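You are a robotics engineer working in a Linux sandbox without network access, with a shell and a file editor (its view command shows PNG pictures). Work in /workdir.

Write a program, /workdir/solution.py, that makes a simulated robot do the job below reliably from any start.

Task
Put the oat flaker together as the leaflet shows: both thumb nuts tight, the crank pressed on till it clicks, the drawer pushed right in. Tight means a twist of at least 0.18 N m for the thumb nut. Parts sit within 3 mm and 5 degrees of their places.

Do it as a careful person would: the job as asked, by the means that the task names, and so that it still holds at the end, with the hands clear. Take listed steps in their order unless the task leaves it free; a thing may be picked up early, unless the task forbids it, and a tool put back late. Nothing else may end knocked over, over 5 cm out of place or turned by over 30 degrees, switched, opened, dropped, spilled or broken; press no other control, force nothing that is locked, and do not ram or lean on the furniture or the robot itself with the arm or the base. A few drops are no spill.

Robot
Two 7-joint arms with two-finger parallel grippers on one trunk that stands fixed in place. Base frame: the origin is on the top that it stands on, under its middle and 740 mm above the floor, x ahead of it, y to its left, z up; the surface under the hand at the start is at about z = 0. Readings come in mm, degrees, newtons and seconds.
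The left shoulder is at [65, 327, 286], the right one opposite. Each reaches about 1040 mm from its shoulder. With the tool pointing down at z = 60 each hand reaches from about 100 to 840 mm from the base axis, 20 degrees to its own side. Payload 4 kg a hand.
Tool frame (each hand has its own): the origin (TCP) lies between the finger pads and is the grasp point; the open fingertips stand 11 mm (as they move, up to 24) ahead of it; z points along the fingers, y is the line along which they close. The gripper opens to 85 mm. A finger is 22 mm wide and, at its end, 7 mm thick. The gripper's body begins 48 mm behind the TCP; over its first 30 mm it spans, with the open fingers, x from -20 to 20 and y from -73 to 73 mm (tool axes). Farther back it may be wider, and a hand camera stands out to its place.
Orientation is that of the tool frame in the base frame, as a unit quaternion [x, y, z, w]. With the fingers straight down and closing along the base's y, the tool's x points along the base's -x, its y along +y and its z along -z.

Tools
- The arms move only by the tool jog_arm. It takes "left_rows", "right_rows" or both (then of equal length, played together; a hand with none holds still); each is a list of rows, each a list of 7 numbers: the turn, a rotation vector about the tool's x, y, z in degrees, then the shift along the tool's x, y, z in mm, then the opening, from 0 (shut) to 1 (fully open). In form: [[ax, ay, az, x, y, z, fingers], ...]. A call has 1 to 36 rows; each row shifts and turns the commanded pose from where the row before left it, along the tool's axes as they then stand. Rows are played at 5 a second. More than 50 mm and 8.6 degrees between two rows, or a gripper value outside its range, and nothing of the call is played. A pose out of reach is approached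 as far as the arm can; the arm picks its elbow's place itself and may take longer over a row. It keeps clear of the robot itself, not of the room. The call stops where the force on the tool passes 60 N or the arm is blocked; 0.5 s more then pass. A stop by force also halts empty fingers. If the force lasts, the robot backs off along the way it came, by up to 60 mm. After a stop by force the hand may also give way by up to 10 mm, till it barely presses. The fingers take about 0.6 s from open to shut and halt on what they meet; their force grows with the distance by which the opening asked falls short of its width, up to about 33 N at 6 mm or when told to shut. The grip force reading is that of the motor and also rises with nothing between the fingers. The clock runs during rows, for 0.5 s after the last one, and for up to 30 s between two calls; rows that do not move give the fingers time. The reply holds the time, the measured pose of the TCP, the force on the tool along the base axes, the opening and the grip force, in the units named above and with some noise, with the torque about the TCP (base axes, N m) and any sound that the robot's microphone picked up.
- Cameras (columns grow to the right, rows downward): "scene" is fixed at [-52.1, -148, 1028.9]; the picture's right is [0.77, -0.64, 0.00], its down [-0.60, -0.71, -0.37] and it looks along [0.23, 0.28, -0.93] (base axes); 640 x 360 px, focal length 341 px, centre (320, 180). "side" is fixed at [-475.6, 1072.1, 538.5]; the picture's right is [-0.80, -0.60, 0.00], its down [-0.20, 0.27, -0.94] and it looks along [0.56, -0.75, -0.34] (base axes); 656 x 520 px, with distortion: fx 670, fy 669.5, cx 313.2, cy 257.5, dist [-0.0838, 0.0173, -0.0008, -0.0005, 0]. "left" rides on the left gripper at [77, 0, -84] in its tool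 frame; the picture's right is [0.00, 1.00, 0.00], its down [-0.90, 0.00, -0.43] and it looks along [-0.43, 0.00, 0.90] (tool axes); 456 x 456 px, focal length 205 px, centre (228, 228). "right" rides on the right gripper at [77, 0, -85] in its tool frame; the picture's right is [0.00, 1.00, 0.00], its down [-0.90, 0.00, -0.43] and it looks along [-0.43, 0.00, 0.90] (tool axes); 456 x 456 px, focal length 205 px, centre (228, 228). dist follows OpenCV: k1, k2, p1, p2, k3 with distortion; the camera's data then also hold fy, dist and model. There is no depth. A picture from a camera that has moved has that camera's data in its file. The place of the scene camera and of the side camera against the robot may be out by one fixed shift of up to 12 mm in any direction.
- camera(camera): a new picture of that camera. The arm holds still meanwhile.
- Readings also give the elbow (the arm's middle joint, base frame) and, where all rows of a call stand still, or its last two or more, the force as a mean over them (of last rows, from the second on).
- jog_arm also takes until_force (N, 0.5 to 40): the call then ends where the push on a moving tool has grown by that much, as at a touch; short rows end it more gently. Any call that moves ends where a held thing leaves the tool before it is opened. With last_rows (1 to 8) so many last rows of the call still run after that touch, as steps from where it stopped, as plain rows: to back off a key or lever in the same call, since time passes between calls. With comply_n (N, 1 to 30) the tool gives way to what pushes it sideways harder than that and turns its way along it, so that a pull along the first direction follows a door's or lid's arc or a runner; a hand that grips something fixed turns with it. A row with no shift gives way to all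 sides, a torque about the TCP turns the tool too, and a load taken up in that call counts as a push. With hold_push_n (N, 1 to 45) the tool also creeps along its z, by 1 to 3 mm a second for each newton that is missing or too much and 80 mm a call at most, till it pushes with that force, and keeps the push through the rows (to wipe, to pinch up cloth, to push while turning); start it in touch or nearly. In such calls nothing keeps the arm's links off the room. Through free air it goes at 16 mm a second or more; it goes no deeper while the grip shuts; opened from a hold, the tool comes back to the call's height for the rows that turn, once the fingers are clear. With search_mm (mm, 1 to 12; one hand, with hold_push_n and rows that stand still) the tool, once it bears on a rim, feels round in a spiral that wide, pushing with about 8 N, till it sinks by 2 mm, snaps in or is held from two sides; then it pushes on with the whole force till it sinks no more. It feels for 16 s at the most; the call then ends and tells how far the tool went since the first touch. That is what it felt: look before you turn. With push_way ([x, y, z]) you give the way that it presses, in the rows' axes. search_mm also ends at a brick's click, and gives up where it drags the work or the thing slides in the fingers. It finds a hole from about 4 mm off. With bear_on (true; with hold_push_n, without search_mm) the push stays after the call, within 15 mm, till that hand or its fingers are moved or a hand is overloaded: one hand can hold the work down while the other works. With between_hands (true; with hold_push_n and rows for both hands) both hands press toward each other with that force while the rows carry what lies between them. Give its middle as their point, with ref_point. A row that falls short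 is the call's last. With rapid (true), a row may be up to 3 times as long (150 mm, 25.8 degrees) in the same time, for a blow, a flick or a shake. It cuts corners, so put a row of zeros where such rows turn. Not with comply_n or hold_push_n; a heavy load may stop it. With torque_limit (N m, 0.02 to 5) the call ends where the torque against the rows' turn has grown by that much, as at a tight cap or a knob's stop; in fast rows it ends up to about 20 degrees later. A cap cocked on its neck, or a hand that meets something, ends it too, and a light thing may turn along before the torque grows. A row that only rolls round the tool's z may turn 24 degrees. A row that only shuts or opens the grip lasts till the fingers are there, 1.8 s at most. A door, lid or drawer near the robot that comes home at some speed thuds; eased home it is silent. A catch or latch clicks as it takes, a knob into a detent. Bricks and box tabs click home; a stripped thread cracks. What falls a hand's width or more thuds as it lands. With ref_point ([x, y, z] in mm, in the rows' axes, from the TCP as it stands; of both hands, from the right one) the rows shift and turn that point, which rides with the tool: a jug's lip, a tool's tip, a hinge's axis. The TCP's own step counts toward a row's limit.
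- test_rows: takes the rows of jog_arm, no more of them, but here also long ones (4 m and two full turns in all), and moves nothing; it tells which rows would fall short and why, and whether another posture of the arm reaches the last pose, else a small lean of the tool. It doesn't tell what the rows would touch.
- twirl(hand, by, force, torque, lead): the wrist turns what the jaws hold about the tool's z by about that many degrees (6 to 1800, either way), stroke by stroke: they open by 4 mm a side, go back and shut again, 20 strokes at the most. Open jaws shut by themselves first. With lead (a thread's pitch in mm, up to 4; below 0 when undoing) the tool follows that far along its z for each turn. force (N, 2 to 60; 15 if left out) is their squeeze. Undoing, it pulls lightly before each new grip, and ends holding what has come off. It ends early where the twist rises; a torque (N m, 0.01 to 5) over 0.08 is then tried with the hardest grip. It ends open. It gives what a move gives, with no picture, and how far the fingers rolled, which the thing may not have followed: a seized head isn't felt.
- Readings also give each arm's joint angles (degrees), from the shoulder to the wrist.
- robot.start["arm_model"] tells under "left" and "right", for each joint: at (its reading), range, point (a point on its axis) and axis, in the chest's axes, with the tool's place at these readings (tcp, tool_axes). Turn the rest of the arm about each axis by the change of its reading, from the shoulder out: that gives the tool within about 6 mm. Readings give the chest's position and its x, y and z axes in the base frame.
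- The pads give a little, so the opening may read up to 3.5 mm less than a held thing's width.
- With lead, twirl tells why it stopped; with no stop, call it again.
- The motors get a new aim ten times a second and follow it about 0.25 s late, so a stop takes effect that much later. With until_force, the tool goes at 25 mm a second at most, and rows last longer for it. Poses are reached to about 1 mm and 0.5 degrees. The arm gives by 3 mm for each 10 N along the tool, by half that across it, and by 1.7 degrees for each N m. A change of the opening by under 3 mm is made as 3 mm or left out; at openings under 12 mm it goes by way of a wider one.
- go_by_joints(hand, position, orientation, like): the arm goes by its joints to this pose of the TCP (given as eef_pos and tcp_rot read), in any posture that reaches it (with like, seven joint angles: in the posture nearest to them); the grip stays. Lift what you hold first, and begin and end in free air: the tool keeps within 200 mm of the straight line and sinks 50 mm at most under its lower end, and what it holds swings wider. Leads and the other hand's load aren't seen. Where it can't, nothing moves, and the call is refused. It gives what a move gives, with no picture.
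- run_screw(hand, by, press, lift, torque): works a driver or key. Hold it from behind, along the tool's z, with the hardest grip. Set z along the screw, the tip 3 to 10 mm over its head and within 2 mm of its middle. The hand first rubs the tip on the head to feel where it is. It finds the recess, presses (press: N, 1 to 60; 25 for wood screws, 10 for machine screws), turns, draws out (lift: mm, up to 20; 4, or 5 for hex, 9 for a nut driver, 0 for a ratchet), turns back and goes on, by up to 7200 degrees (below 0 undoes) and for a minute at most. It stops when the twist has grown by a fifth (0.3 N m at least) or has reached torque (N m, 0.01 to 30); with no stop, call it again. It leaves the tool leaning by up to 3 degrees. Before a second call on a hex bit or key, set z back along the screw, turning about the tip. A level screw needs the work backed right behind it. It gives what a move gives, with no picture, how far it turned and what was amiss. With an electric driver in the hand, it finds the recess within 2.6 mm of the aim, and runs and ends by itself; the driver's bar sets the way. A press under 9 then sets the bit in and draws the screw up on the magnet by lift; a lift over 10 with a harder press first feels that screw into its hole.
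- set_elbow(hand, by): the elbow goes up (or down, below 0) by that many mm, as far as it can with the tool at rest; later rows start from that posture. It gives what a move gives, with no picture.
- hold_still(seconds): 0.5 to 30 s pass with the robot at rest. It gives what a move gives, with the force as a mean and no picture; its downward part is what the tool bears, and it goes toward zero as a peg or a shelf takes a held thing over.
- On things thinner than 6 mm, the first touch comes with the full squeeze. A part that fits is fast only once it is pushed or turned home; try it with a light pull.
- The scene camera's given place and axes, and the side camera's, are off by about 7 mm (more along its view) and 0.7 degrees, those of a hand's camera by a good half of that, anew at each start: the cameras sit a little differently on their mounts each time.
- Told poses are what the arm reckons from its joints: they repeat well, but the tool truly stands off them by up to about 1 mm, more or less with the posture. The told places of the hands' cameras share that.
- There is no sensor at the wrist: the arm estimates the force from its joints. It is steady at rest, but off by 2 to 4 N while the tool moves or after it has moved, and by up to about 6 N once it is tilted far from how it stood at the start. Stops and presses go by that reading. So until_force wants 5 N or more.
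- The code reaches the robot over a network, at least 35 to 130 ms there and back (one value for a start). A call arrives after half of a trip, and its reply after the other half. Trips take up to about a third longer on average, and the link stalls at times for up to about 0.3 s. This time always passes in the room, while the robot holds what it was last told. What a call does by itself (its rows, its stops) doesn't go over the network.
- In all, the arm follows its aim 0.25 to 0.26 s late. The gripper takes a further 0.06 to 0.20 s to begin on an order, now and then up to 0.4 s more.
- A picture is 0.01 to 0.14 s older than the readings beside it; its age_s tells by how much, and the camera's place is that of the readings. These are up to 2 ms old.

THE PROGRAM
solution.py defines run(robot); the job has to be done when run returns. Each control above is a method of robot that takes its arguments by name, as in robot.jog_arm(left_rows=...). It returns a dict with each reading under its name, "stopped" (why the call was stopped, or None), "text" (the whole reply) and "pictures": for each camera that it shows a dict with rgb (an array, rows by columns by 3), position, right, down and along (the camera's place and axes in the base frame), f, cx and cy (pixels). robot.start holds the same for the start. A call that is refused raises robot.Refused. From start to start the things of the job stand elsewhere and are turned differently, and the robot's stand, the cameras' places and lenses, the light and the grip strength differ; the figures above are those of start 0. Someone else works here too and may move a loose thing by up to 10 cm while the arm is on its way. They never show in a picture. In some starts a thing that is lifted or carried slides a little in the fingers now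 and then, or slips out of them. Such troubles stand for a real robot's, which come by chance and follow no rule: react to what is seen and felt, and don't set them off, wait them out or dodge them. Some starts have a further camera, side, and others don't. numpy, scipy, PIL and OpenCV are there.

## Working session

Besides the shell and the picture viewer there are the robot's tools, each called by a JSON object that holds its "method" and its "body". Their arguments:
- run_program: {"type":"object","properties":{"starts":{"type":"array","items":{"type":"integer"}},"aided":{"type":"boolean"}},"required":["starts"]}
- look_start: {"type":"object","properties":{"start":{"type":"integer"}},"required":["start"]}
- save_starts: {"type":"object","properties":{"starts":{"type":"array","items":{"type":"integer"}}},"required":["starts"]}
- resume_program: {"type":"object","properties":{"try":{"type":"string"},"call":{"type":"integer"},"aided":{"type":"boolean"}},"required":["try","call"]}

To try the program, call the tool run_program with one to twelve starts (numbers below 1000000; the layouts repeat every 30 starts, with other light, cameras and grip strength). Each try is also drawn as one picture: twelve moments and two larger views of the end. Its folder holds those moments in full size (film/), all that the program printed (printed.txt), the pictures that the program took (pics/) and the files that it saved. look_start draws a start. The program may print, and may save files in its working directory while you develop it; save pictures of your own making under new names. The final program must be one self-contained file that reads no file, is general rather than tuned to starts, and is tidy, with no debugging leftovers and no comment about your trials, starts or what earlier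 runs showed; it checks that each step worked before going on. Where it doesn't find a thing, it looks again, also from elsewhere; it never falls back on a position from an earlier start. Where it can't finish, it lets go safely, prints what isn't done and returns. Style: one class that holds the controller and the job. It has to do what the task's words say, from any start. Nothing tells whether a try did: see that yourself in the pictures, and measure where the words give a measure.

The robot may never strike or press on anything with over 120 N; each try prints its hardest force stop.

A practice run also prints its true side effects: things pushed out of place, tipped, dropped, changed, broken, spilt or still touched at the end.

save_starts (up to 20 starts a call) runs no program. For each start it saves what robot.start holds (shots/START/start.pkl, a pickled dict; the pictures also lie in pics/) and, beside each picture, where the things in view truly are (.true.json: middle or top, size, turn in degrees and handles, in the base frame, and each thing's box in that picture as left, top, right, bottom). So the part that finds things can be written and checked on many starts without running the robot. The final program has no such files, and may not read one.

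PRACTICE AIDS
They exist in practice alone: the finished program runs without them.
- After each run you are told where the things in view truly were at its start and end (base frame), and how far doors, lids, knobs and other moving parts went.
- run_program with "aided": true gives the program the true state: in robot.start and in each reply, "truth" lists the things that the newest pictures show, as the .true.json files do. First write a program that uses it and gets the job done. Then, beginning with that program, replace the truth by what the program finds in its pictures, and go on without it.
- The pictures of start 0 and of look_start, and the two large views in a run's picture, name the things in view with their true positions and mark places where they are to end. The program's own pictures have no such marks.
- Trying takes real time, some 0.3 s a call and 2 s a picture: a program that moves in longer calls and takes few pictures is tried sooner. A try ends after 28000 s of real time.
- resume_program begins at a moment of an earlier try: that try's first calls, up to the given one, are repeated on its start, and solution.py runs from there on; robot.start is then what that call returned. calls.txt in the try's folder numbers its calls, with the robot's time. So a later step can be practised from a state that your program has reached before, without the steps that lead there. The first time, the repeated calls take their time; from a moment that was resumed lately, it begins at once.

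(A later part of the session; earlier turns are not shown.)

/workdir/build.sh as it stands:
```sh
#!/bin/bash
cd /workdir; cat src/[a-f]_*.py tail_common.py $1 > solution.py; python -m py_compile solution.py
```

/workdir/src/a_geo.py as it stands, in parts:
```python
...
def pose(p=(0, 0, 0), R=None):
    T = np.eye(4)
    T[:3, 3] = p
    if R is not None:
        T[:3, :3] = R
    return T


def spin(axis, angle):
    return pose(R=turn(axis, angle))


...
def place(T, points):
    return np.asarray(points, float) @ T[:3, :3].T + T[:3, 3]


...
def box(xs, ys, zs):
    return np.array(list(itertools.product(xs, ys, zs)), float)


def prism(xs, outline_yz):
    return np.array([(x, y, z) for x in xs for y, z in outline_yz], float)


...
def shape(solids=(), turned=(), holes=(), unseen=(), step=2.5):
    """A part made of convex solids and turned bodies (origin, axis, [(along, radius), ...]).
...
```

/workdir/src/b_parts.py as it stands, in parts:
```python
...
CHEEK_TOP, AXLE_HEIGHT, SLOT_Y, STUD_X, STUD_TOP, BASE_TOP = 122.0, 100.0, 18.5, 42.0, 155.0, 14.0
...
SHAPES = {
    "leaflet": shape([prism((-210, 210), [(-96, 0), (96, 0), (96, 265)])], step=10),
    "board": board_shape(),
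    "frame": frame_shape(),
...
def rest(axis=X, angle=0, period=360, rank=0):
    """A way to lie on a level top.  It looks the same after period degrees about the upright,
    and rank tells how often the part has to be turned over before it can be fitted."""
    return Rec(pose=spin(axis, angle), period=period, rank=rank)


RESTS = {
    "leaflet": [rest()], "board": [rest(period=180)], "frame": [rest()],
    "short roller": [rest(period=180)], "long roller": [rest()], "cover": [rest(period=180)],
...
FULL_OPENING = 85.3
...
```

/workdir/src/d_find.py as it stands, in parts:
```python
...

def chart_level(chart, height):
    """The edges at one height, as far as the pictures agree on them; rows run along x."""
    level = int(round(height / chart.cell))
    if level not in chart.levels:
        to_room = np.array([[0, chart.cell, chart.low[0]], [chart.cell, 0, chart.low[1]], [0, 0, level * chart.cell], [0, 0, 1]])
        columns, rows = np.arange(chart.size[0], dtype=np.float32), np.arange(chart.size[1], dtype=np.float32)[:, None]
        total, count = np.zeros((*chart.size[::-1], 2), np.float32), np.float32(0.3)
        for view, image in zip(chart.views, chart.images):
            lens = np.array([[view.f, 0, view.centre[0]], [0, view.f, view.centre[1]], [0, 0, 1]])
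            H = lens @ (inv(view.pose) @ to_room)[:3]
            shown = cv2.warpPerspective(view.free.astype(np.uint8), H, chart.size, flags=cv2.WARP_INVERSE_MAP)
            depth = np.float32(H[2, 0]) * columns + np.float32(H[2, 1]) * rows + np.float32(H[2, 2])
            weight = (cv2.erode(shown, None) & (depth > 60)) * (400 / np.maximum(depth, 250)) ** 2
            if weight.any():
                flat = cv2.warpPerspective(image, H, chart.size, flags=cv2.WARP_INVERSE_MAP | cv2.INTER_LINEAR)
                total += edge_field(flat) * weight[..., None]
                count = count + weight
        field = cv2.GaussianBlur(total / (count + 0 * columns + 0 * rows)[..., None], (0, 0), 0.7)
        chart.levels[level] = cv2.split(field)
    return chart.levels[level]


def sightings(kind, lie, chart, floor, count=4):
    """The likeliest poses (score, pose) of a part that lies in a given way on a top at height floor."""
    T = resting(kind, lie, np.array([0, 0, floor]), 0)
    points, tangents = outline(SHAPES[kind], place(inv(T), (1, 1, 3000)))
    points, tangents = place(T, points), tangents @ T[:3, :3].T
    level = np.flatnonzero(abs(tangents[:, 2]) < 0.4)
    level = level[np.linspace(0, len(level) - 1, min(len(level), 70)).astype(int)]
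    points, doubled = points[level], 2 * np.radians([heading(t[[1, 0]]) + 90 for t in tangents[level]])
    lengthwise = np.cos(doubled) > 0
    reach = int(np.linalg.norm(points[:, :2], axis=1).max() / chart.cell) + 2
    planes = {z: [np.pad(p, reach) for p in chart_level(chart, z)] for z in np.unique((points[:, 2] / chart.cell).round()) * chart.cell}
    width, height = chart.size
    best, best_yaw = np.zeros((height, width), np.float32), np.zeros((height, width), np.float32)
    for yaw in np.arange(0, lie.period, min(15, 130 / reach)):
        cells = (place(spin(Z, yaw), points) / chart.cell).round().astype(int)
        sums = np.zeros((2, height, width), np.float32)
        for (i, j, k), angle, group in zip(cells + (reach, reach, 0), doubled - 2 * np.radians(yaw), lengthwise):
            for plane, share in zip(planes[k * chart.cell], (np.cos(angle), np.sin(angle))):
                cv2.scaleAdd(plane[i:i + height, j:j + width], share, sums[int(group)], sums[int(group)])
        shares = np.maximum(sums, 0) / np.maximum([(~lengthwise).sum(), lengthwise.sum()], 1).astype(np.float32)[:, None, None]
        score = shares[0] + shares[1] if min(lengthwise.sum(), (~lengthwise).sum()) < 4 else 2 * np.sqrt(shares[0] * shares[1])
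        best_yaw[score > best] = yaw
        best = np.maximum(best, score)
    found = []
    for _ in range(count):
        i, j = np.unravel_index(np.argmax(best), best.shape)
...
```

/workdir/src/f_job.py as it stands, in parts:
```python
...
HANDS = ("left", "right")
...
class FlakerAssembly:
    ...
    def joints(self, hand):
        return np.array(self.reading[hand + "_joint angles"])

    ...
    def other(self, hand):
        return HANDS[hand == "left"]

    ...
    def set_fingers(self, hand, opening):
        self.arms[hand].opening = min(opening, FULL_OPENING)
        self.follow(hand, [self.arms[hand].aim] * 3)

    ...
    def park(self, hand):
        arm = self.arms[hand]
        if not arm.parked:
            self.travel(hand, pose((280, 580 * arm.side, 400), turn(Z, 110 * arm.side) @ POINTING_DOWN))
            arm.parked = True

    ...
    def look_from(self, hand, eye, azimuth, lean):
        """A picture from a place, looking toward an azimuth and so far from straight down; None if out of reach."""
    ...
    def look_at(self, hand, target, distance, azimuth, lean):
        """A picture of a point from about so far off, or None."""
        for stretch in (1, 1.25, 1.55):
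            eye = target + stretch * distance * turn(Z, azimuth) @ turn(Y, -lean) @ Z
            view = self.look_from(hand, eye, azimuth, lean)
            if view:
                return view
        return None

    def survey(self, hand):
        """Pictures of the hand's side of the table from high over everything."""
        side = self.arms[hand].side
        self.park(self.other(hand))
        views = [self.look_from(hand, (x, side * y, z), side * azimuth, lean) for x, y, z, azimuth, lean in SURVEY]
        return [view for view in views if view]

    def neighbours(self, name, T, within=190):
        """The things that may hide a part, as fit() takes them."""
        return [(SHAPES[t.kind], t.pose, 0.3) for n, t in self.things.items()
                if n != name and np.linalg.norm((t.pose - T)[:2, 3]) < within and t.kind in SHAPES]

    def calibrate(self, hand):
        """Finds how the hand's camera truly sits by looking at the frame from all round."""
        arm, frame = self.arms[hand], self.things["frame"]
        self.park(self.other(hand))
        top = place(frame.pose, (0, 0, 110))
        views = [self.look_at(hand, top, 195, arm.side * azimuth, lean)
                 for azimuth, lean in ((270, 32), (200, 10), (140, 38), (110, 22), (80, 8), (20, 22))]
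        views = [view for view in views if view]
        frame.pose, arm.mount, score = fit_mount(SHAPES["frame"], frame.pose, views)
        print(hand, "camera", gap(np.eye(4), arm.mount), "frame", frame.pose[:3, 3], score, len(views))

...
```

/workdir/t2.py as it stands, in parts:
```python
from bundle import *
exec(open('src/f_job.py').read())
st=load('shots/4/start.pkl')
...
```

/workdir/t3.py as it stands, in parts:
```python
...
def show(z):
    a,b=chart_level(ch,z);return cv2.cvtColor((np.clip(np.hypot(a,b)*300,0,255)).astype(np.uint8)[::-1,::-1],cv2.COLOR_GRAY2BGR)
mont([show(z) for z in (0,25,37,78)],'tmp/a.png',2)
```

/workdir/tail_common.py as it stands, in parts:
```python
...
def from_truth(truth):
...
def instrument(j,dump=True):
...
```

View /workdir/tmp/a.png

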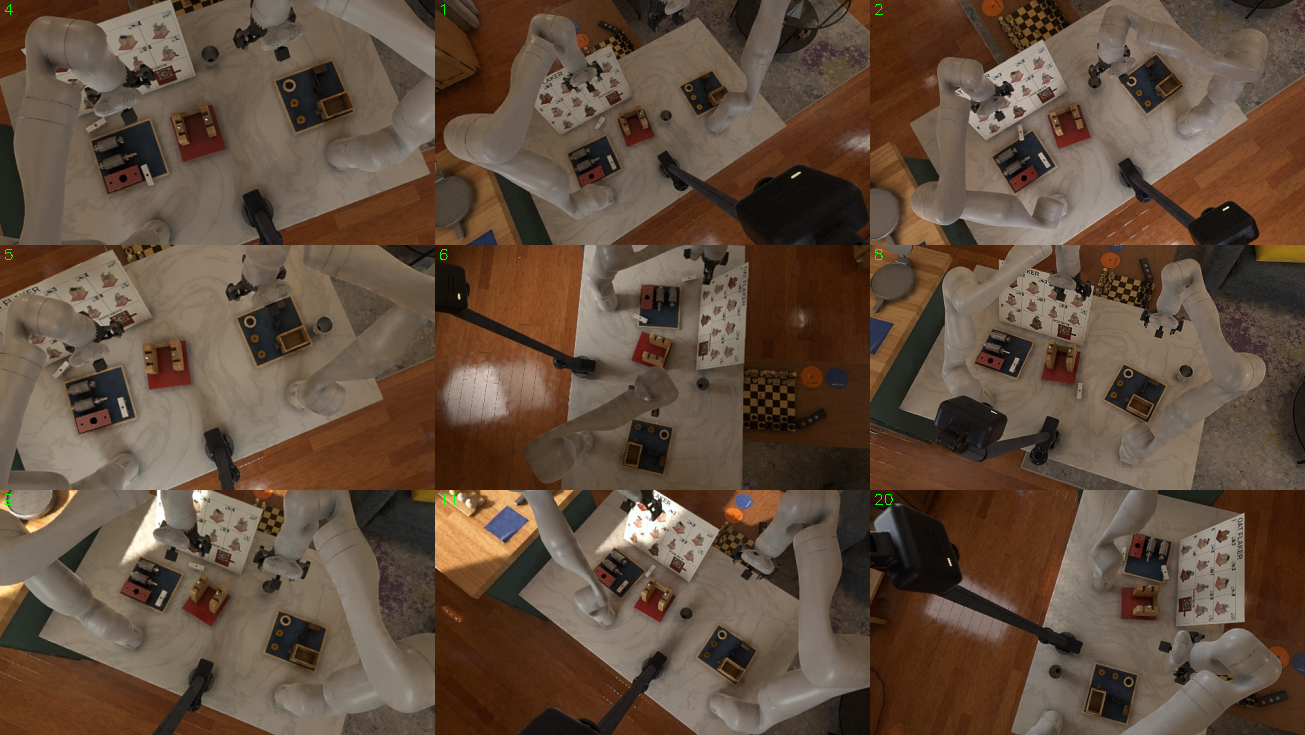

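```bash
cd /workdir && python - <<'E'
s=open('src/d_find.py').read()
s=s.replace('''def chart_level(chart, height):
    """The edges at one height, as far as the pictures agree on them; rows run along x."""
    level = int(round(height / chart.cell))
''','''def chart_level(chart, level):
    """The edges so many cells over the table, as far as the pictures agree on them; rows run along x."""
''')
s=s.replace('''    planes = {z: [np.pad(p, reach) for p in chart_level(chart, z)] for z in np.unique((points[:, 2] / chart.cell).round()) * chart.cell}
''','''    levels = (points[:, 2] / chart.cell).round().astype(int)
    planes = {k: [np.pad(plane, reach) for plane in chart_level(chart, k)] for k in set(levels)}
''')
s=s.replace('''        cells = (place(spin(Z, yaw), points) / chart.cell).round().astype(int)
''','''        cells = (place(spin(Z, yaw), points)[:, :2] / chart.cell).round().astype(int) + reach
''')
s=s.replace('''for (i, j, k), angle, group in zip(cells + (reach, reach, 0), doubled - 2 * np.radians(yaw), lengthwise):
            for plane, share in zip(planes[k * chart.cell]''','''for (i, j), k, angle, group in zip(cells, levels, doubled - 2 * np.radians(yaw), lengthwise):
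            for plane, share in zip(planes[k]''')
open('src/d_find.py','w').write(s)
E
sed -i 's/chart_level(ch,z)/chart_level(ch,round(z\/2.5))/' t3.py; python t3.py runs/013_start4
```

```text
frame        1.0s 0.45/0.46(1,1) 0.36/0.14(448,447) 0.31/0.10(337,343) 0.30/0.14(443,441)
leaflet      0.3s 0.37/0.36(190,189) 0.33/0.18(478,471) 0.31/0.30(251,249) 0.30/0.45(10,4)
board        0.2s 1.31/0.48(2,4) 1.28/0.45(4,4) 0.73/0.23(87,87) 0.71/0.19(214,215)
drawer       5.3s 1.26/0.62(1,2) 1.08/0.62(10,2) 0.59/0.16(551,550) 0.54/0.23(699,705) 0.53/0.15(548,547) 0.49/0.14(553,551)
hopper       1.4s 1.09/0.31(3,1) 0.96/0.31(9,2) 0.55/0.15(160,162) 0.51/0.15(425,425) 0.43/0.14(450,447) 0.43/0.15(161,160)
cover        4.9s 1.29/0.55(1,1) 1.01/0.55(11,3) 0.79/0.39(764,765) 0.74/0.42(22,16) 0.72/0.33(762,765) 0.71/0.30(731,731)
long roller  2.5s 0.73/0.46(64,67) 0.69/0.23(295,297) 0.64/0.41(27,28) 0.59/0.21(345,348) 0.55/0.22(294,295) 0.55/0.16(67,71)
short roller 0.4s 0.86/0.55(2,2) 0.86/0.25(286,287) 0.73/0.22(284,285) 0.66/0.52(60,59) 0.64/0.25(339,344) 0.60/0.20(121,122)
crank        3.8s 0.93/0.46(4,4) 0.75/0.27(10,6) 0.71/0.26(776,776) 0.70/0.23(773,777) 0.63/0.31(41,42) 0.59/0.17(681,677)
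block        1.0s 1.01/0.63(1,2) 1.00/0.53(1,1) 0.79/0.64(9,2) 0.76/0.26(679,681) 0.72/0.25(277,279) 0.64/0.26(679,680)
nut          0.0s 1.20/0.67(2,2) 1.17/0.38(63,63) 1.16/0.65(1,2) 1.16/0.34(62,62) 0.89/0.29(609,609) 0.86/0.66(9,2)
```

View /workdir/tmp/a.png

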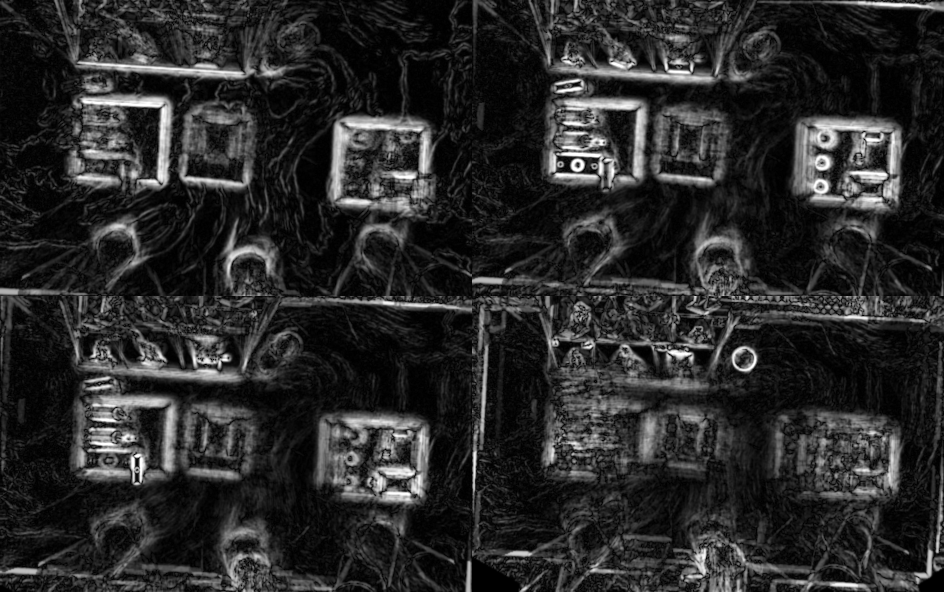

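```bash
cd /workdir && python ov.py tmp/o.png 3 0.95 runs/013_start4/v0{01,07,08,09,10,12}.pkl
```

```text
(no output)
```

View /workdir/tmp/o.png

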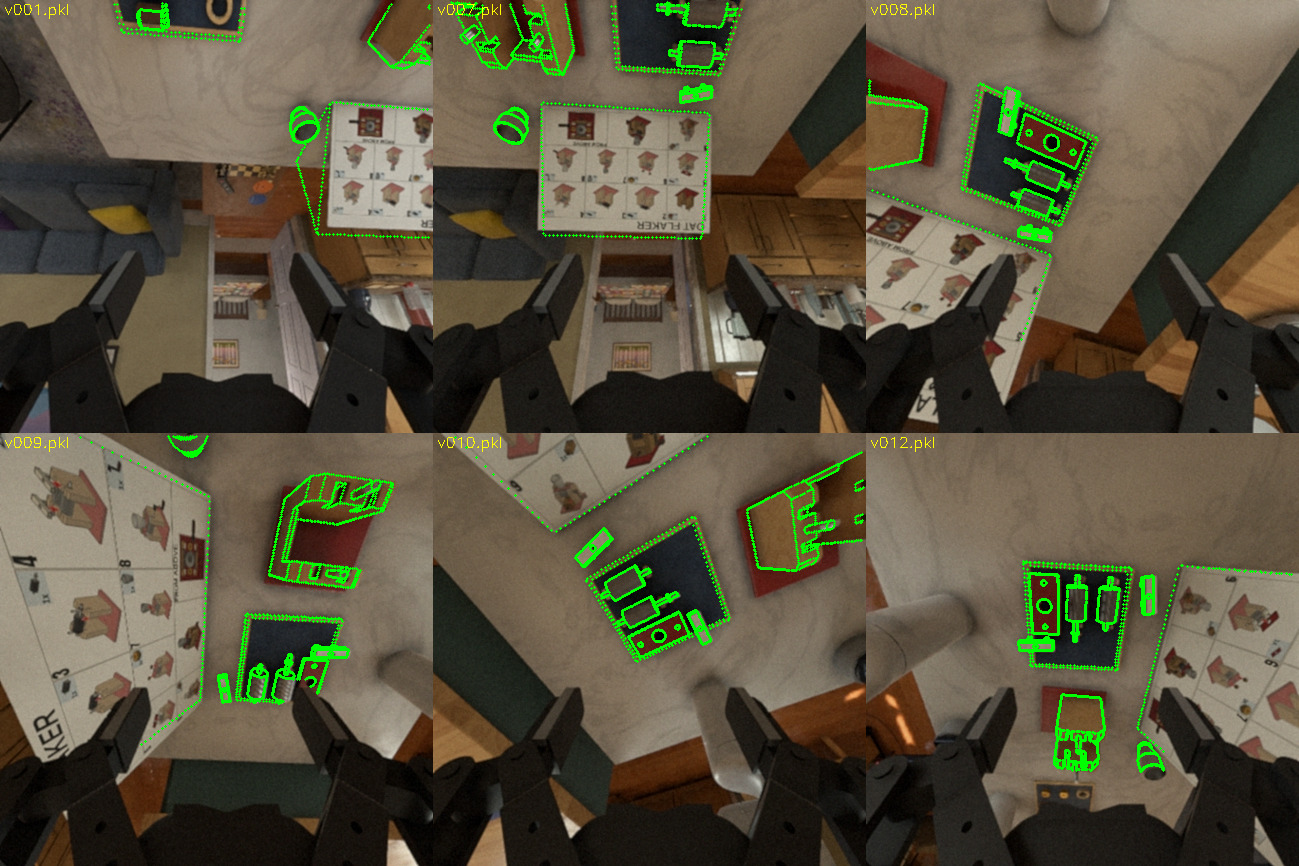

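```bash
cd /workdir && python - <<'E'
s=open('src/b_parts.py').read()
s=s.replace('''    "leaflet": shape([prism((-210, 210), [(-96, 0), (96, 0), (96, 265)])], step=10),
''','''    "leaflet": shape([prism((-210, 210), [(-96, 0), (-95, 0), (96, 264), (95, 264)])], step=10,
                     unseen=[prism((-208, 208), [(-92, 0), (96, 0), (96, 258)])]),
    "rough frame": shape([box((-75, 75), (-100, 60), (0, BASE_TOP - 1)), box((-33, 33), (45, 51), (BASE_TOP, 74))]
                         + [prism((33 * s, 57 * s), [(-45, 14), (-45, 114), (-37, 122), (39, 122), (51, 110), (51, 14)])
                            for s in (-1, 1)], step=5),
    "collar": shape(turned=[((0, 0, 0), X, [(58.8, 3.5), (58.8, 7), (61.7, 7), (61.7, 3.5), (77.2, 3.5)])], step=1.5),
''')
s=s.replace('"frame": [rest()],','"rough frame": [rest()],')
open('src/b_parts.py','w').write(s)
s=open('src/d_find.py').read()
s=s.replace("abs(tangents[:, 2]) < 0.4","abs(tangents[:, 2]) < 0.85")
open('src/d_find.py','w').write(s)
s=open('src/f_job.py').read()
s=s.replace("view = self.look_from(hand, eye, azimuth, lean)","view = self.look_from(hand, eye, azimuth, lean + 8)")
s=s.replace("((270, 32), (200, 10), (140, 38), (110, 22), (80, 8), (20, 22))","((270, 30), (200, 8), (140, 36), (110, 20), (80, 5), (20, 22))")
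s=s.replace('''    def neighbours(''','''    def look_around(self, point, distance=260):
        """Pictures of a place from four sides, taken by the nearer hand."""
        hand = HANDS[int(point[1] < 0)]
        side = self.arms[hand].side
        self.park(self.other(hand))
        if self.arms[hand].opening < FULL_OPENING:
            self.set_fingers(hand, FULL_OPENING)
        azimuths = (15, 100, 185, 275)[::1 if self.joints(hand)[6] > 0 else -1]
        views = [self.look_at(hand, point, distance, side * azimuth, 22) for azimuth in azimuths]
        return [view for view in views if view]

    def neighbours(''')
open('src/f_job.py','w').write(s)
E
cat > tail_survey.py <<'E'
def run(robot):
    j=FlakerAssembly(robot); j.things=from_truth(robot.start['truth']); instrument(j)
    pickle.dump(robot.start['truth'],open('truth.pkl','wb'))
    import builtins;pr=builtins.print;log=[];builtins.print=lambda *a:log.append(' '.join(map(str,a)))
    n=[]
    try:
        for h in('right','left'): n.append(len(j.survey(h)))
        j.calibrate('left');n.append(len(j.look_around(j.things['roller board'].pose[:3,3]+20*Z)))
        j.calibrate('right');n.append(len(j.look_around(j.things['hopper board'].pose[:3,3]+20*Z)))
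    finally:
        pickle.dump({h:a.mount for h,a in j.arms.items()},open('mounts.pkl','wb'));pickle.dump((j.last['truth'],n),open('end.pkl','wb'))
        open('log.txt','w').write('\n'.join(log));builtins.print=pr
E
./build.sh tail_survey.py
```

```text
(no output)
```

{"method": "run_program", "body": {"starts": [0,1,2,5,9,10,11,13,20,27], "aided": true}}

```text
start 0: the program ran to its end; ended at 203 s after 114 calls; force stops 0; side effects: none; picture: runs/014_start0/film.png
truly, at the start (base frame, mm): oat flaker frame middle [305.0, 166.0, 78.0], turned -93.0 degrees; short roller middle [282.0, 444.0, 28.0], turned 7.0 degrees; long roller middle [224.0, 422.0, 28.0], turned 7.0 degrees; bearing block middle [170.0, 311.0, 23.0], turned -108.0 degrees; bearing block middle [243.0, 20.0, 15.0], turned -47.0 degrees; roller cover middle [163.0, 418.0, 21.0], turned -83.0 degrees; oat hopper middle [409.0, -3.0, 39.0], turned -139.0 degrees; oat drawer middle [194.0, -264.0, 31.0], turned 173.0 degrees; thumb nut middle [202.0, -154.0, 17.0], turned -97.0 degrees; thumb nut middle [261.0, -161.0, 17.0], turned -97.0 degrees; flaker crank middle [294.0, -279.0, 19.0], turned -102.0 degrees; oat flaker leaflet middle [523.0, 330.0, 133.0], turned -82.0 degrees; hopper board middle [253.0, -236.0, 9.0], turned -97.0 degrees; roller board middle [228.0, 391.0, 16.0], turned -83.0 degrees
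truly, at the end (base frame, mm): oat flaker frame middle [305.0, 166.0, 78.0], turned -93.0 degrees; short roller middle [282.0, 444.0, 28.0], turned 7.0 degrees; long roller middle [224.0, 422.0, 28.0], turned 7.0 degrees; bearing block middle [170.0, 311.0, 23.0], turned -108.0 degrees; bearing block middle [243.0, 20.0, 15.0], turned -47.0 degrees; roller cover middle [163.0, 418.0, 21.0], turned -83.0 degrees; oat hopper middle [409.0, -3.0, 39.0], turned -139.0 degrees; oat drawer middle [194.0, -264.0, 31.0], turned 173.0 degrees; thumb nut middle [202.0, -154.0, 17.0], turned -97.0 degrees; thumb nut middle [261.0, -161.0, 17.0], turned -97.0 degrees; flaker crank middle [294.0, -279.0, 19.0], turned -102.0 degrees; hopper board middle [253.0, -236.0, 9.0], turned -97.0 degrees; arepa press middle [322.0, 931.0, 180.0], turned -89.0 degrees; roller board middle [228.0, 391.0, 16.0], turned -83.0 degrees; dish cloth middle [83.0, 897.0, 162.0], its own corners [[4.0, 964.0, 161.0], [5.0, 961.0, 163.0], [156.0, 964.0, 162.0], [155.0, 965.0, 161.0]], 52% lying open

start 1: the program ran to its end; ended at 221 s after 122 calls; force stops 0; side effects: none; picture: runs/014_start1/film.png
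truly, at the start (base frame, mm): oat flaker frame middle [263.0, 30.0, 78.0], turned -101.0 degrees; short roller middle [291.0, 328.0, 28.0], turned -6.0 degrees; long roller middle [230.0, 320.0, 28.0], turned -6.0 degrees; bearing block middle [173.0, 217.0, 23.0], turned -96.0 degrees; bearing block middle [378.0, 171.0, 15.0], turned -149.0 degrees; roller cover middle [170.0, 331.0, 21.0], turned -96.0 degrees; oat hopper middle [217.0, -121.0, 39.0], turned -94.0 degrees; oat drawer middle [169.0, -414.0, 31.0], turned 175.0 degrees; thumb nut middle [174.0, -304.0, 17.0], turned -95.0 degrees; thumb nut middle [234.0, -310.0, 17.0], turned -95.0 degrees; flaker crank middle [270.0, -426.0, 19.0], turned -100.0 degrees; oat flaker leaflet middle [526.0, 158.0, 133.0], turned -92.0 degrees; roller board middle [228.0, 290.0, 16.0], turned -96.0 degrees; hopper board middle [227.0, -384.0, 9.0], turned -95.0 degrees
truly, at the end (base frame, mm): oat flaker frame middle [263.0, 30.0, 78.0], turned -101.0 degrees; short roller middle [291.0, 328.0, 28.0], turned -6.0 degrees; long roller middle [230.0, 320.0, 28.0], turned -6.0 degrees; bearing block middle [173.0, 217.0, 23.0], turned -96.0 degrees; bearing block middle [378.0, 171.0, 15.0], turned -149.0 degrees; roller cover middle [170.0, 331.0, 21.0], turned -96.0 degrees; oat hopper middle [217.0, -121.0, 39.0], turned -94.0 degrees; oat drawer middle [169.0, -414.0, 31.0], turned 175.0 degrees; thumb nut middle [174.0, -304.0, 17.0], turned -95.0 degrees; thumb nut middle [234.0, -310.0, 17.0], turned -95.0 degrees; flaker crank middle [270.0, -426.0, 19.0], turned -100.0 degrees; hopper board middle [227.0, -384.0, 9.0], turned -95.0 degrees; arepa press middle [344.0, 819.0, 180.0], turned -91.0 degrees
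truly, parts that move: arepa press lid turns from 0 (shut) to 110 (open) degrees: 110 at the start, 110 to 110 on the way, 110 at the end

start 2: the program ran to its end; ended at 204 s after 125 calls; force stops 0; side effects: none; picture: runs/014_start2/film.png
truly, at the start (base frame, mm): oat flaker frame middle [320.0, 114.0, 78.0], turned -102.0 degrees; short roller middle [348.0, 404.0, 28.0], turned 3.0 degrees; long roller middle [288.0, 387.0, 28.0], turned 3.0 degrees; bearing block middle [247.0, 276.0, 23.0], turned -87.0 degrees; bearing block middle [400.0, 304.0, 19.0], turned -110.0 degrees; roller cover middle [227.0, 389.0, 21.0], turned -87.0 degrees; oat hopper middle [416.0, -75.0, 39.0], turned 46.0 degrees; oat drawer middle [244.0, -340.0, 31.0], turned -174.0 degrees; thumb nut middle [227.0, -231.0, 17.0], turned -84.0 degrees; thumb nut middle [287.0, -225.0, 17.0], turned -84.0 degrees; flaker crank middle [344.0, -332.0, 19.0], turned -89.0 degrees; oat flaker leaflet middle [556.0, 245.0, 133.0], turned -89.0 degrees; roller board middle [291.0, 357.0, 16.0], turned -87.0 degrees; hopper board middle [295.0, -299.0, 9.0], turned -84.0 degrees
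truly, at the end (base frame, mm): oat flaker frame middle [320.0, 114.0, 78.0], turned -102.0 degrees; short roller middle [348.0, 404.0, 28.0], turned 3.0 degrees; long roller middle [288.0, 387.0, 28.0], turned 3.0 degrees; bearing block middle [247.0, 276.0, 23.0], turned -87.0 degrees; bearing block middle [400.0, 304.0, 19.0], turned -110.0 degrees; roller cover middle [227.0, 389.0, 21.0], turned -87.0 degrees; oat hopper middle [416.0, -75.0, 39.0], turned 46.0 degrees; oat drawer middle [244.0, -340.0, 31.0], turned -174.0 degrees; thumb nut middle [227.0, -231.0, 17.0], turned -84.0 degrees; thumb nut middle [287.0, -225.0, 17.0], turned -84.0 degrees; flaker crank middle [344.0, -332.0, 19.0], turned -89.0 degrees; hopper board middle [295.0, -299.0, 9.0], turned -84.0 degrees; dish cloth middle [126.0, 864.0, 162.0], its own corners [[47.0, 931.0, 161.0], [48.0, 927.0, 163.0], [199.0, 932.0, 162.0], [198.0, 933.0, 161.0]], 52% lying open; arepa press middle [366.0, 900.0, 180.0], turned -88.0 degrees; arepa press lid middle [536.0, 905.0, 330.0], turned to 110.0 degrees (shut 0.0, open 110.0)
truly, parts that move: arepa press lid turns from 0 (shut) to 110 (open) degrees: 110 at the start, 110 to 110 on the way, 110 at the end

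start 5: the program ran to its end; ended at 204 s after 122 calls; force stops 0; side effects: none; picture: runs/014_start5/film.png
truly, at the start (base frame, mm): oat flaker frame middle [332.0, 60.0, 78.0], turned -106.0 degrees; short roller middle [371.0, 365.0, 28.0], turned -6.0 degrees; long roller middle [310.0, 357.0, 28.0], turned -6.0 degrees; bearing block middle [253.0, 253.0, 23.0], turned -96.0 degrees; bearing block middle [456.0, 407.0, 15.0], turned -153.0 degrees; roller cover middle [250.0, 367.0, 21.0], turned -96.0 degrees; oat hopper middle [247.0, -483.0, 39.0], turned 13.0 degrees; oat drawer middle [244.0, -369.0, 31.0], turned 180.0 degrees; thumb nut middle [239.0, -259.0, 17.0], turned -90.0 degrees; thumb nut middle [299.0, -259.0, 17.0], turned -90.0 degrees; flaker crank middle [345.0, -372.0, 19.0], turned -95.0 degrees; oat flaker leaflet middle [601.0, 260.0, 133.0], turned -88.0 degrees; roller board middle [308.0, 326.0, 16.0], turned -96.0 degrees; hopper board middle [299.0, -334.0, 9.0], turned -90.0 degrees
truly, at the end (base frame, mm): oat flaker frame middle [332.0, 60.0, 78.0], turned -106.0 degrees; short roller middle [371.0, 365.0, 28.0], turned -6.0 degrees; long roller middle [310.0, 357.0, 28.0], turned -6.0 degrees; bearing block middle [253.0, 253.0, 23.0], turned -96.0 degrees; bearing block middle [456.0, 407.0, 15.0], turned -153.0 degrees; roller cover middle [250.0, 367.0, 21.0], turned -96.0 degrees; oat hopper middle [247.0, -483.0, 39.0], turned 13.0 degrees; oat drawer middle [244.0, -369.0, 31.0], turned 180.0 degrees; thumb nut middle [239.0, -259.0, 17.0], turned -90.0 degrees; thumb nut middle [299.0, -259.0, 17.0], turned -90.0 degrees; flaker crank middle [345.0, -372.0, 19.0], turned -95.0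 degrees; hopper board middle [299.0, -334.0, 9.0], turned -90.0 degrees; dish cloth middle [161.0, 833.0, 162.0], its own corners [[84.0, 903.0, 161.0], [85.0, 899.0, 163.0], [236.0, 899.0, 162.0], [235.0, 900.0, 161.0]], 52% lying open; arepa press middle [402.0, 861.0, 180.0], turned -90.0 degrees; arepa press lid middle [572.0, 861.0, 330.0], turned to 110.0 degrees (shut 0.0, open 110.0)
truly, parts that move: arepa press lid turns from 0 (shut) to 110 (open) degrees: 110 at the start, 110 to 110 on the way, 110 at the end

start 9: the program ran to its end; ended at 198 s after 121 calls; force stops 0; side effects: none; picture: runs/014_start9/film.png
truly, at the start (base frame, mm): oat flaker frame middle [305.0, 98.0, 78.0], turned -102.0 degrees; short roller middle [362.0, 394.0, 28.0], turned -4.0 degrees; long roller middle [301.0, 383.0, 28.0], turned -3.0 degrees; bearing block middle [248.0, 277.0, 23.0], turned -94.0 degrees; bearing block middle [438.0, 195.0, 15.0], turned -176.0 degrees; roller cover middle [240.0, 391.0, 21.0], turned -94.0 degrees; oat hopper middle [437.0, -125.0, 39.0], turned -6.0 degrees; oat drawer middle [228.0, -337.0, 31.0], turned 179.0 degrees; thumb nut middle [224.0, -227.0, 17.0], turned -91.0 degrees; thumb nut middle [284.0, -228.0, 17.0], turned -91.0 degrees; flaker crank middle [329.0, -341.0, 19.0], turned -96.0 degrees; oat flaker leaflet middle [586.0, 210.0, 133.0], turned -93.0 degrees; roller board middle [300.0, 352.0, 16.0], turned -94.0 degrees; hopper board middle [283.0, -303.0, 9.0], turned -91.0 degrees
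truly, at the end (base frame, mm): oat flaker frame middle [305.0, 98.0, 78.0], turned -102.0 degrees; short roller middle [362.0, 394.0, 28.0], turned -4.0 degrees; long roller middle [301.0, 383.0, 28.0], turned -3.0 degrees; bearing block middle [248.0, 277.0, 23.0], turned -94.0 degrees; bearing block middle [438.0, 195.0, 15.0], turned -176.0 degrees; roller cover middle [240.0, 391.0, 21.0], turned -94.0 degrees; oat hopper middle [437.0, -125.0, 39.0], turned -6.0 degrees; oat drawer middle [228.0, -337.0, 31.0], turned 179.0 degrees; thumb nut middle [224.0, -227.0, 17.0], turned -91.0 degrees; thumb nut middle [284.0, -228.0, 17.0], turned -91.0 degrees; flaker crank middle [329.0, -341.0, 19.0], turned -96.0 degrees; hopper board middle [283.0, -303.0, 9.0], turned -91.0 degrees; dish cloth middle [158.0, 865.0, 162.0], its own corners [[82.0, 936.0, 161.0], [83.0, 932.0, 163.0], [234.0, 930.0, 162.0], [233.0, 931.0, 161.0]], 52% lying open; arepa press middle [399.0, 891.0, 180.0], turned -91.0 degrees; arepa press lid middle [569.0, 889.0, 330.0], turned to 110.0 degrees (shut 0.0, open 110.0)
truly, parts that move: arepa press lid turns from 0 (shut) to 110 (open) degrees: 110 at the start, 110 to 110 on the way, 110 at the end

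start 10: the program ran to its end; ended at 199 s after 124 calls; force stops 0; side effects: none; picture: runs/014_start10/film.png
truly, at the start (base frame, mm): oat flaker frame middle [298.0, 75.0, 78.0], turned -102.0 degrees; short roller middle [383.0, 355.0, 28.0], turned -4.0 degrees; long roller middle [322.0, 345.0, 28.0], turned -4.0 degrees; bearing block middle [250.0, 235.0, 23.0], turned 81.0 degrees; bearing block middle [422.0, 237.0, 19.0], turned 62.0 degrees; roller cover middle [261.0, 353.0, 21.0], turned -94.0 degrees; oat hopper middle [348.0, -278.0, 48.0], turned -93.0 degrees; oat drawer middle [226.0, -373.0, 31.0], turned 177.0 degrees; thumb nut middle [226.0, -263.0, 17.0], turned -93.0 degrees; thumb nut middle [286.0, -266.0, 17.0], turned -93.0 degrees; flaker crank middle [327.0, -381.0, 19.0], turned -98.0 degrees; oat flaker leaflet middle [605.0, 199.0, 133.0], turned -95.0 degrees; roller board middle [321.0, 314.0, 16.0], turned -94.0 degrees; hopper board middle [283.0, -341.0, 9.0], turned -93.0 degrees
truly, at the end (base frame, mm): oat flaker frame middle [298.0, 75.0, 78.0], turned -102.0 degrees; short roller middle [383.0, 355.0, 28.0], turned -4.0 degrees; long roller middle [322.0, 345.0, 28.0], turned -4.0 degrees; bearing block middle [250.0, 235.0, 23.0], turned 81.0 degrees; bearing block middle [422.0, 237.0, 19.0], turned 62.0 degrees; roller cover middle [261.0, 353.0, 21.0], turned -94.0 degrees; oat hopper middle [348.0, -278.0, 48.0], turned -93.0 degrees; oat drawer middle [226.0, -373.0, 31.0], turned 177.0 degrees; thumb nut middle [226.0, -263.0, 17.0], turned -93.0 degrees; thumb nut middle [286.0, -266.0, 17.0], turned -93.0 degrees; flaker crank middle [327.0, -381.0, 19.0], turned -98.0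 degrees; hopper board middle [283.0, -341.0, 9.0], turned -93.0 degrees; dish cloth middle [200.0, 831.0, 162.0], its own corners [[126.0, 904.0, 161.0], [127.0, 901.0, 163.0], [278.0, 893.0, 162.0], [277.0, 894.0, 161.0]], 52% lying open; arepa press middle [441.0, 848.0, 180.0], turned -93.0 degrees; arepa press lid middle [611.0, 840.0, 330.0], turned to 110.0 degrees (shut 0.0, open 110.0)
truly, parts that move: arepa press lid turns from 0 (shut) to 110 (open) degrees: 110 at the start, 110 to 110 on the way, 110 at the end

start 11: the program ran to its end; ended at 212 s after 115 calls; force stops 0; side effects: none; picture: runs/014_start11/film.png
truly, at the start (base frame, mm): oat flaker frame middle [260.0, 183.0, 78.0], turned -84.0 degrees; short roller middle [331.0, 469.0, 28.0], turned -2.0 degrees; long roller middle [270.0, 457.0, 28.0], turned -2.0 degrees; bearing block middle [220.0, 350.0, 23.0], turned -92.0 degrees; bearing block middle [370.0, 294.0, 15.0], turned -89.0 degrees; roller cover middle [209.0, 463.0, 21.0], turned -92.0 degrees; oat hopper middle [285.0, 24.0, 39.0], turned -147.0 degrees; oat drawer middle [207.0, -272.0, 31.0], turned -178.0 degrees; thumb nut middle [199.0, -162.0, 17.0], turned -88.0 degrees; thumb nut middle [259.0, -160.0, 17.0], turned -88.0 degrees; flaker crank middle [308.0, -272.0, 19.0], turned -94.0 degrees; oat flaker leaflet middle [541.0, 320.0, 133.0], turned -89.0 degrees; roller board middle [270.0, 426.0, 16.0], turned -92.0 degrees; hopper board middle [261.0, -235.0, 9.0], turned -88.0 degrees
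truly, at the end (base frame, mm): oat flaker frame middle [260.0, 183.0, 78.0], turned -84.0 degrees; short roller middle [331.0, 469.0, 28.0], turned -2.0 degrees; long roller middle [270.0, 457.0, 28.0], turned -2.0 degrees; bearing block middle [220.0, 350.0, 23.0], turned -92.0 degrees; bearing block middle [370.0, 294.0, 15.0], turned -89.0 degrees; roller cover middle [209.0, 463.0, 21.0], turned -92.0 degrees; oat hopper middle [285.0, 24.0, 39.0], turned -147.0 degrees; oat drawer middle [207.0, -272.0, 31.0], turned -178.0 degrees; thumb nut middle [199.0, -162.0, 17.0], turned -88.0 degrees; thumb nut middle [259.0, -160.0, 17.0], turned -88.0 degrees; flaker crank middle [308.0, -272.0, 19.0], turned -94.0 degrees; hopper board middle [261.0, -235.0, 9.0], turned -88.0 degrees; roller board middle [270.0, 426.0, 16.0], turned -92.0 degrees

start 13: the program ran to its end; ended at 201 s after 124 calls; force stops 0; side effects: none; picture: runs/014_start13/film.png
truly, at the start (base frame, mm): oat flaker frame middle [314.0, 111.0, 78.0], turned -82.0 degrees; short roller middle [364.0, 376.0, 28.0], turned -2.0 degrees; long roller middle [303.0, 364.0, 28.0], turned -2.0 degrees; bearing block middle [203.0, 258.0, 19.0], turned -78.0 degrees; bearing block middle [447.0, 270.0, 15.0], turned -4.0 degrees; roller cover middle [242.0, 370.0, 21.0], turned -92.0 degrees; oat hopper middle [436.0, -360.0, 39.0], turned -170.0 degrees; oat drawer middle [204.0, -334.0, 31.0], turned -180.0 degrees; thumb nut middle [199.0, -224.0, 17.0], turned -90.0 degrees; thumb nut middle [259.0, -224.0, 17.0], turned -90.0 degrees; flaker crank middle [305.0, -337.0, 19.0], turned -95.0 degrees; oat flaker leaflet middle [557.0, 269.0, 133.0], turned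 -93.0 degrees; roller board middle [303.0, 333.0, 16.0], turned -92.0 degrees; hopper board middle [259.0, -299.0, 9.0], turned -90.0 degrees
truly, at the end (base frame, mm): oat flaker frame middle [314.0, 111.0, 78.0], turned -82.0 degrees; short roller middle [364.0, 376.0, 28.0], turned -2.0 degrees; long roller middle [303.0, 364.0, 28.0], turned -2.0 degrees; bearing block middle [203.0, 258.0, 19.0], turned -78.0 degrees; bearing block middle [447.0, 270.0, 15.0], turned -4.0 degrees; roller cover middle [242.0, 370.0, 21.0], turned -92.0 degrees; oat hopper middle [436.0, -360.0, 39.0], turned -170.0 degrees; oat drawer middle [204.0, -334.0, 31.0], turned -180.0 degrees; thumb nut middle [199.0, -224.0, 17.0], turned -90.0 degrees; thumb nut middle [259.0, -224.0, 17.0], turned -90.0 degrees; flaker crank middle [305.0, -337.0, 19.0], turned -95.0 degrees; hopper board middle [259.0, -299.0, 9.0], turned -90.0 degrees; dish cloth middle [160.0, 854.0, 162.0], its own corners [[85.0, 926.0, 161.0], [86.0, 923.0, 163.0], [237.0, 918.0, 162.0], [236.0, 919.0, 161.0]], 52% lying open; arepa press middle [401.0, 875.0, 180.0], turned -92.0 degrees; yellow treat tube middle [168.0, -128.0, -198.0], turned -92.0 degrees

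start 20: the program ran to its end; ended at 200 s after 111 calls; force stops 0; side effects: none; picture: runs/014_start20/film.png
truly, at the start (base frame, mm): oat flaker frame middle [247.0, 284.0, 78.0], turned -73.0 degrees; short roller middle [276.0, 566.0, 28.0], turned 5.0 degrees; long roller middle [218.0, 546.0, 28.0], turned 5.0 degrees; bearing block middle [106.0, 482.0, 15.0], turned -171.0 degrees; bearing block middle [315.0, 458.0, 23.0], turned 32.0 degrees; roller cover middle [156.0, 545.0, 21.0], turned -85.0 degrees; oat hopper middle [7.0, -123.0, 39.0], turned -157.0 degrees; oat drawer middle [205.0, -173.0, 31.0], turned -175.0 degrees; thumb nut middle [190.0, -64.0, 17.0], turned -85.0 degrees; thumb nut middle [250.0, -59.0, 17.0], turned -85.0 degrees; flaker crank middle [305.0, -168.0, 19.0], turned -91.0 degrees; arepa press middle [255.0, 1066.0, 180.0], turned -85.0 degrees; dish cloth middle [18.0, 1017.0, 162.0], its own corners [[-65.0, 1079.0, 161.0], [-64.0, 1076.0, 163.0], [87.0, 1089.0, 162.0], [86.0, 1090.0, 161.0]], 52% lying open; arepa press lid middle [424.0, 1080.0, 330.0], turned to 110.0 degrees (shut 0.0, open 110.0); roller board middle [221.0, 516.0, 16.0], turned -85.0 degrees; hopper board middle [256.0, -134.0, 9.0], turned -85.0 degrees
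truly, at the end (base frame, mm): oat flaker frame middle [247.0, 284.0, 78.0], turned -73.0 degrees; short roller middle [276.0, 566.0, 28.0], turned 5.0 degrees; long roller middle [218.0, 546.0, 28.0], turned 5.0 degrees; bearing block middle [106.0, 482.0, 15.0], turned -171.0 degrees; bearing block middle [315.0, 458.0, 23.0], turned 32.0 degrees; roller cover middle [156.0, 545.0, 21.0], turned -85.0 degrees; oat hopper middle [7.0, -123.0, 39.0], turned -157.0 degrees; oat drawer middle [205.0, -173.0, 31.0], turned -175.0 degrees; thumb nut middle [190.0, -64.0, 17.0], turned -85.0 degrees; thumb nut middle [250.0, -59.0, 17.0], turned -85.0 degrees; flaker crank middle [305.0, -168.0, 19.0], turned -91.0 degrees; hopper board middle [256.0, -134.0, 9.0], turned -85.0 degrees; oat flaker leaflet middle [483.0, 468.0, 133.0], turned -76.0 degrees; roller board middle [221.0, 516.0, 16.0], turned -85.0 degrees; yellow treat tube middle [141.0, 42.0, -198.0], turned -85.0 degrees
truly, parts that move: arepa press lid turns from 0 (shut) to 110 (open) degrees: 110 at the start, 110 to 110 on the way, 110 at the end

start 27: the program ran to its end; ended at 202 s after 110 calls; force stops 0; side effects: none; picture: runs/014_start27/film.png
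truly, at the start (base frame, mm): oat flaker frame middle [228.0, 260.0, 78.0], turned -110.0 degrees; short roller middle [260.0, 540.0, 28.0], turned -7.0 degrees; long roller middle [199.0, 533.0, 28.0], turned -7.0 degrees; bearing block middle [194.0, 95.0, 15.0], turned 115.0 degrees; bearing block middle [284.0, 406.0, 23.0], turned 175.0 degrees; roller cover middle [139.0, 545.0, 21.0], turned -97.0 degrees; oat hopper middle [272.0, 10.0, 39.0], turned 7.0 degrees; oat drawer middle [89.0, -179.0, 31.0], turned 174.0 degrees; thumb nut middle [96.0, -69.0, 17.0], turned -96.0 degrees; thumb nut middle [155.0, -76.0, 17.0], turned -96.0 degrees; flaker crank middle [189.0, -193.0, 19.0], turned -102.0 degrees; oat flaker leaflet middle [478.0, 336.0, 133.0], turned -91.0 degrees; roller board middle [196.0, 503.0, 16.0], turned -97.0 degrees; hopper board middle [147.0, -150.0, 9.0], turned -96.0 degrees
truly, at the end (base frame, mm): oat flaker frame middle [228.0, 260.0, 78.0], turned -110.0 degrees; short roller middle [260.0, 540.0, 28.0], turned -7.0 degrees; long roller middle [199.0, 533.0, 28.0], turned -7.0 degrees; bearing block middle [194.0, 95.0, 15.0], turned 115.0 degrees; bearing block middle [284.0, 406.0, 23.0], turned 175.0 degrees; roller cover middle [139.0, 545.0, 21.0], turned -97.0 degrees; oat hopper middle [272.0, 10.0, 39.0], turned 7.0 degrees; oat drawer middle [89.0, -179.0, 31.0], turned 174.0 degrees; thumb nut middle [96.0, -69.0, 17.0], turned -96.0 degrees; thumb nut middle [155.0, -76.0, 17.0], turned -96.0 degrees; flaker crank middle [189.0, -193.0, 19.0], turned -102.0 degrees; hopper board middle [147.0, -150.0, 9.0], turned -96.0 degrees; roller board middle [196.0, 503.0, 16.0], turned -97.0 degrees; oat flaker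 leaflet middle [478.0, 336.0, 133.0], turned -91.0 degrees
```

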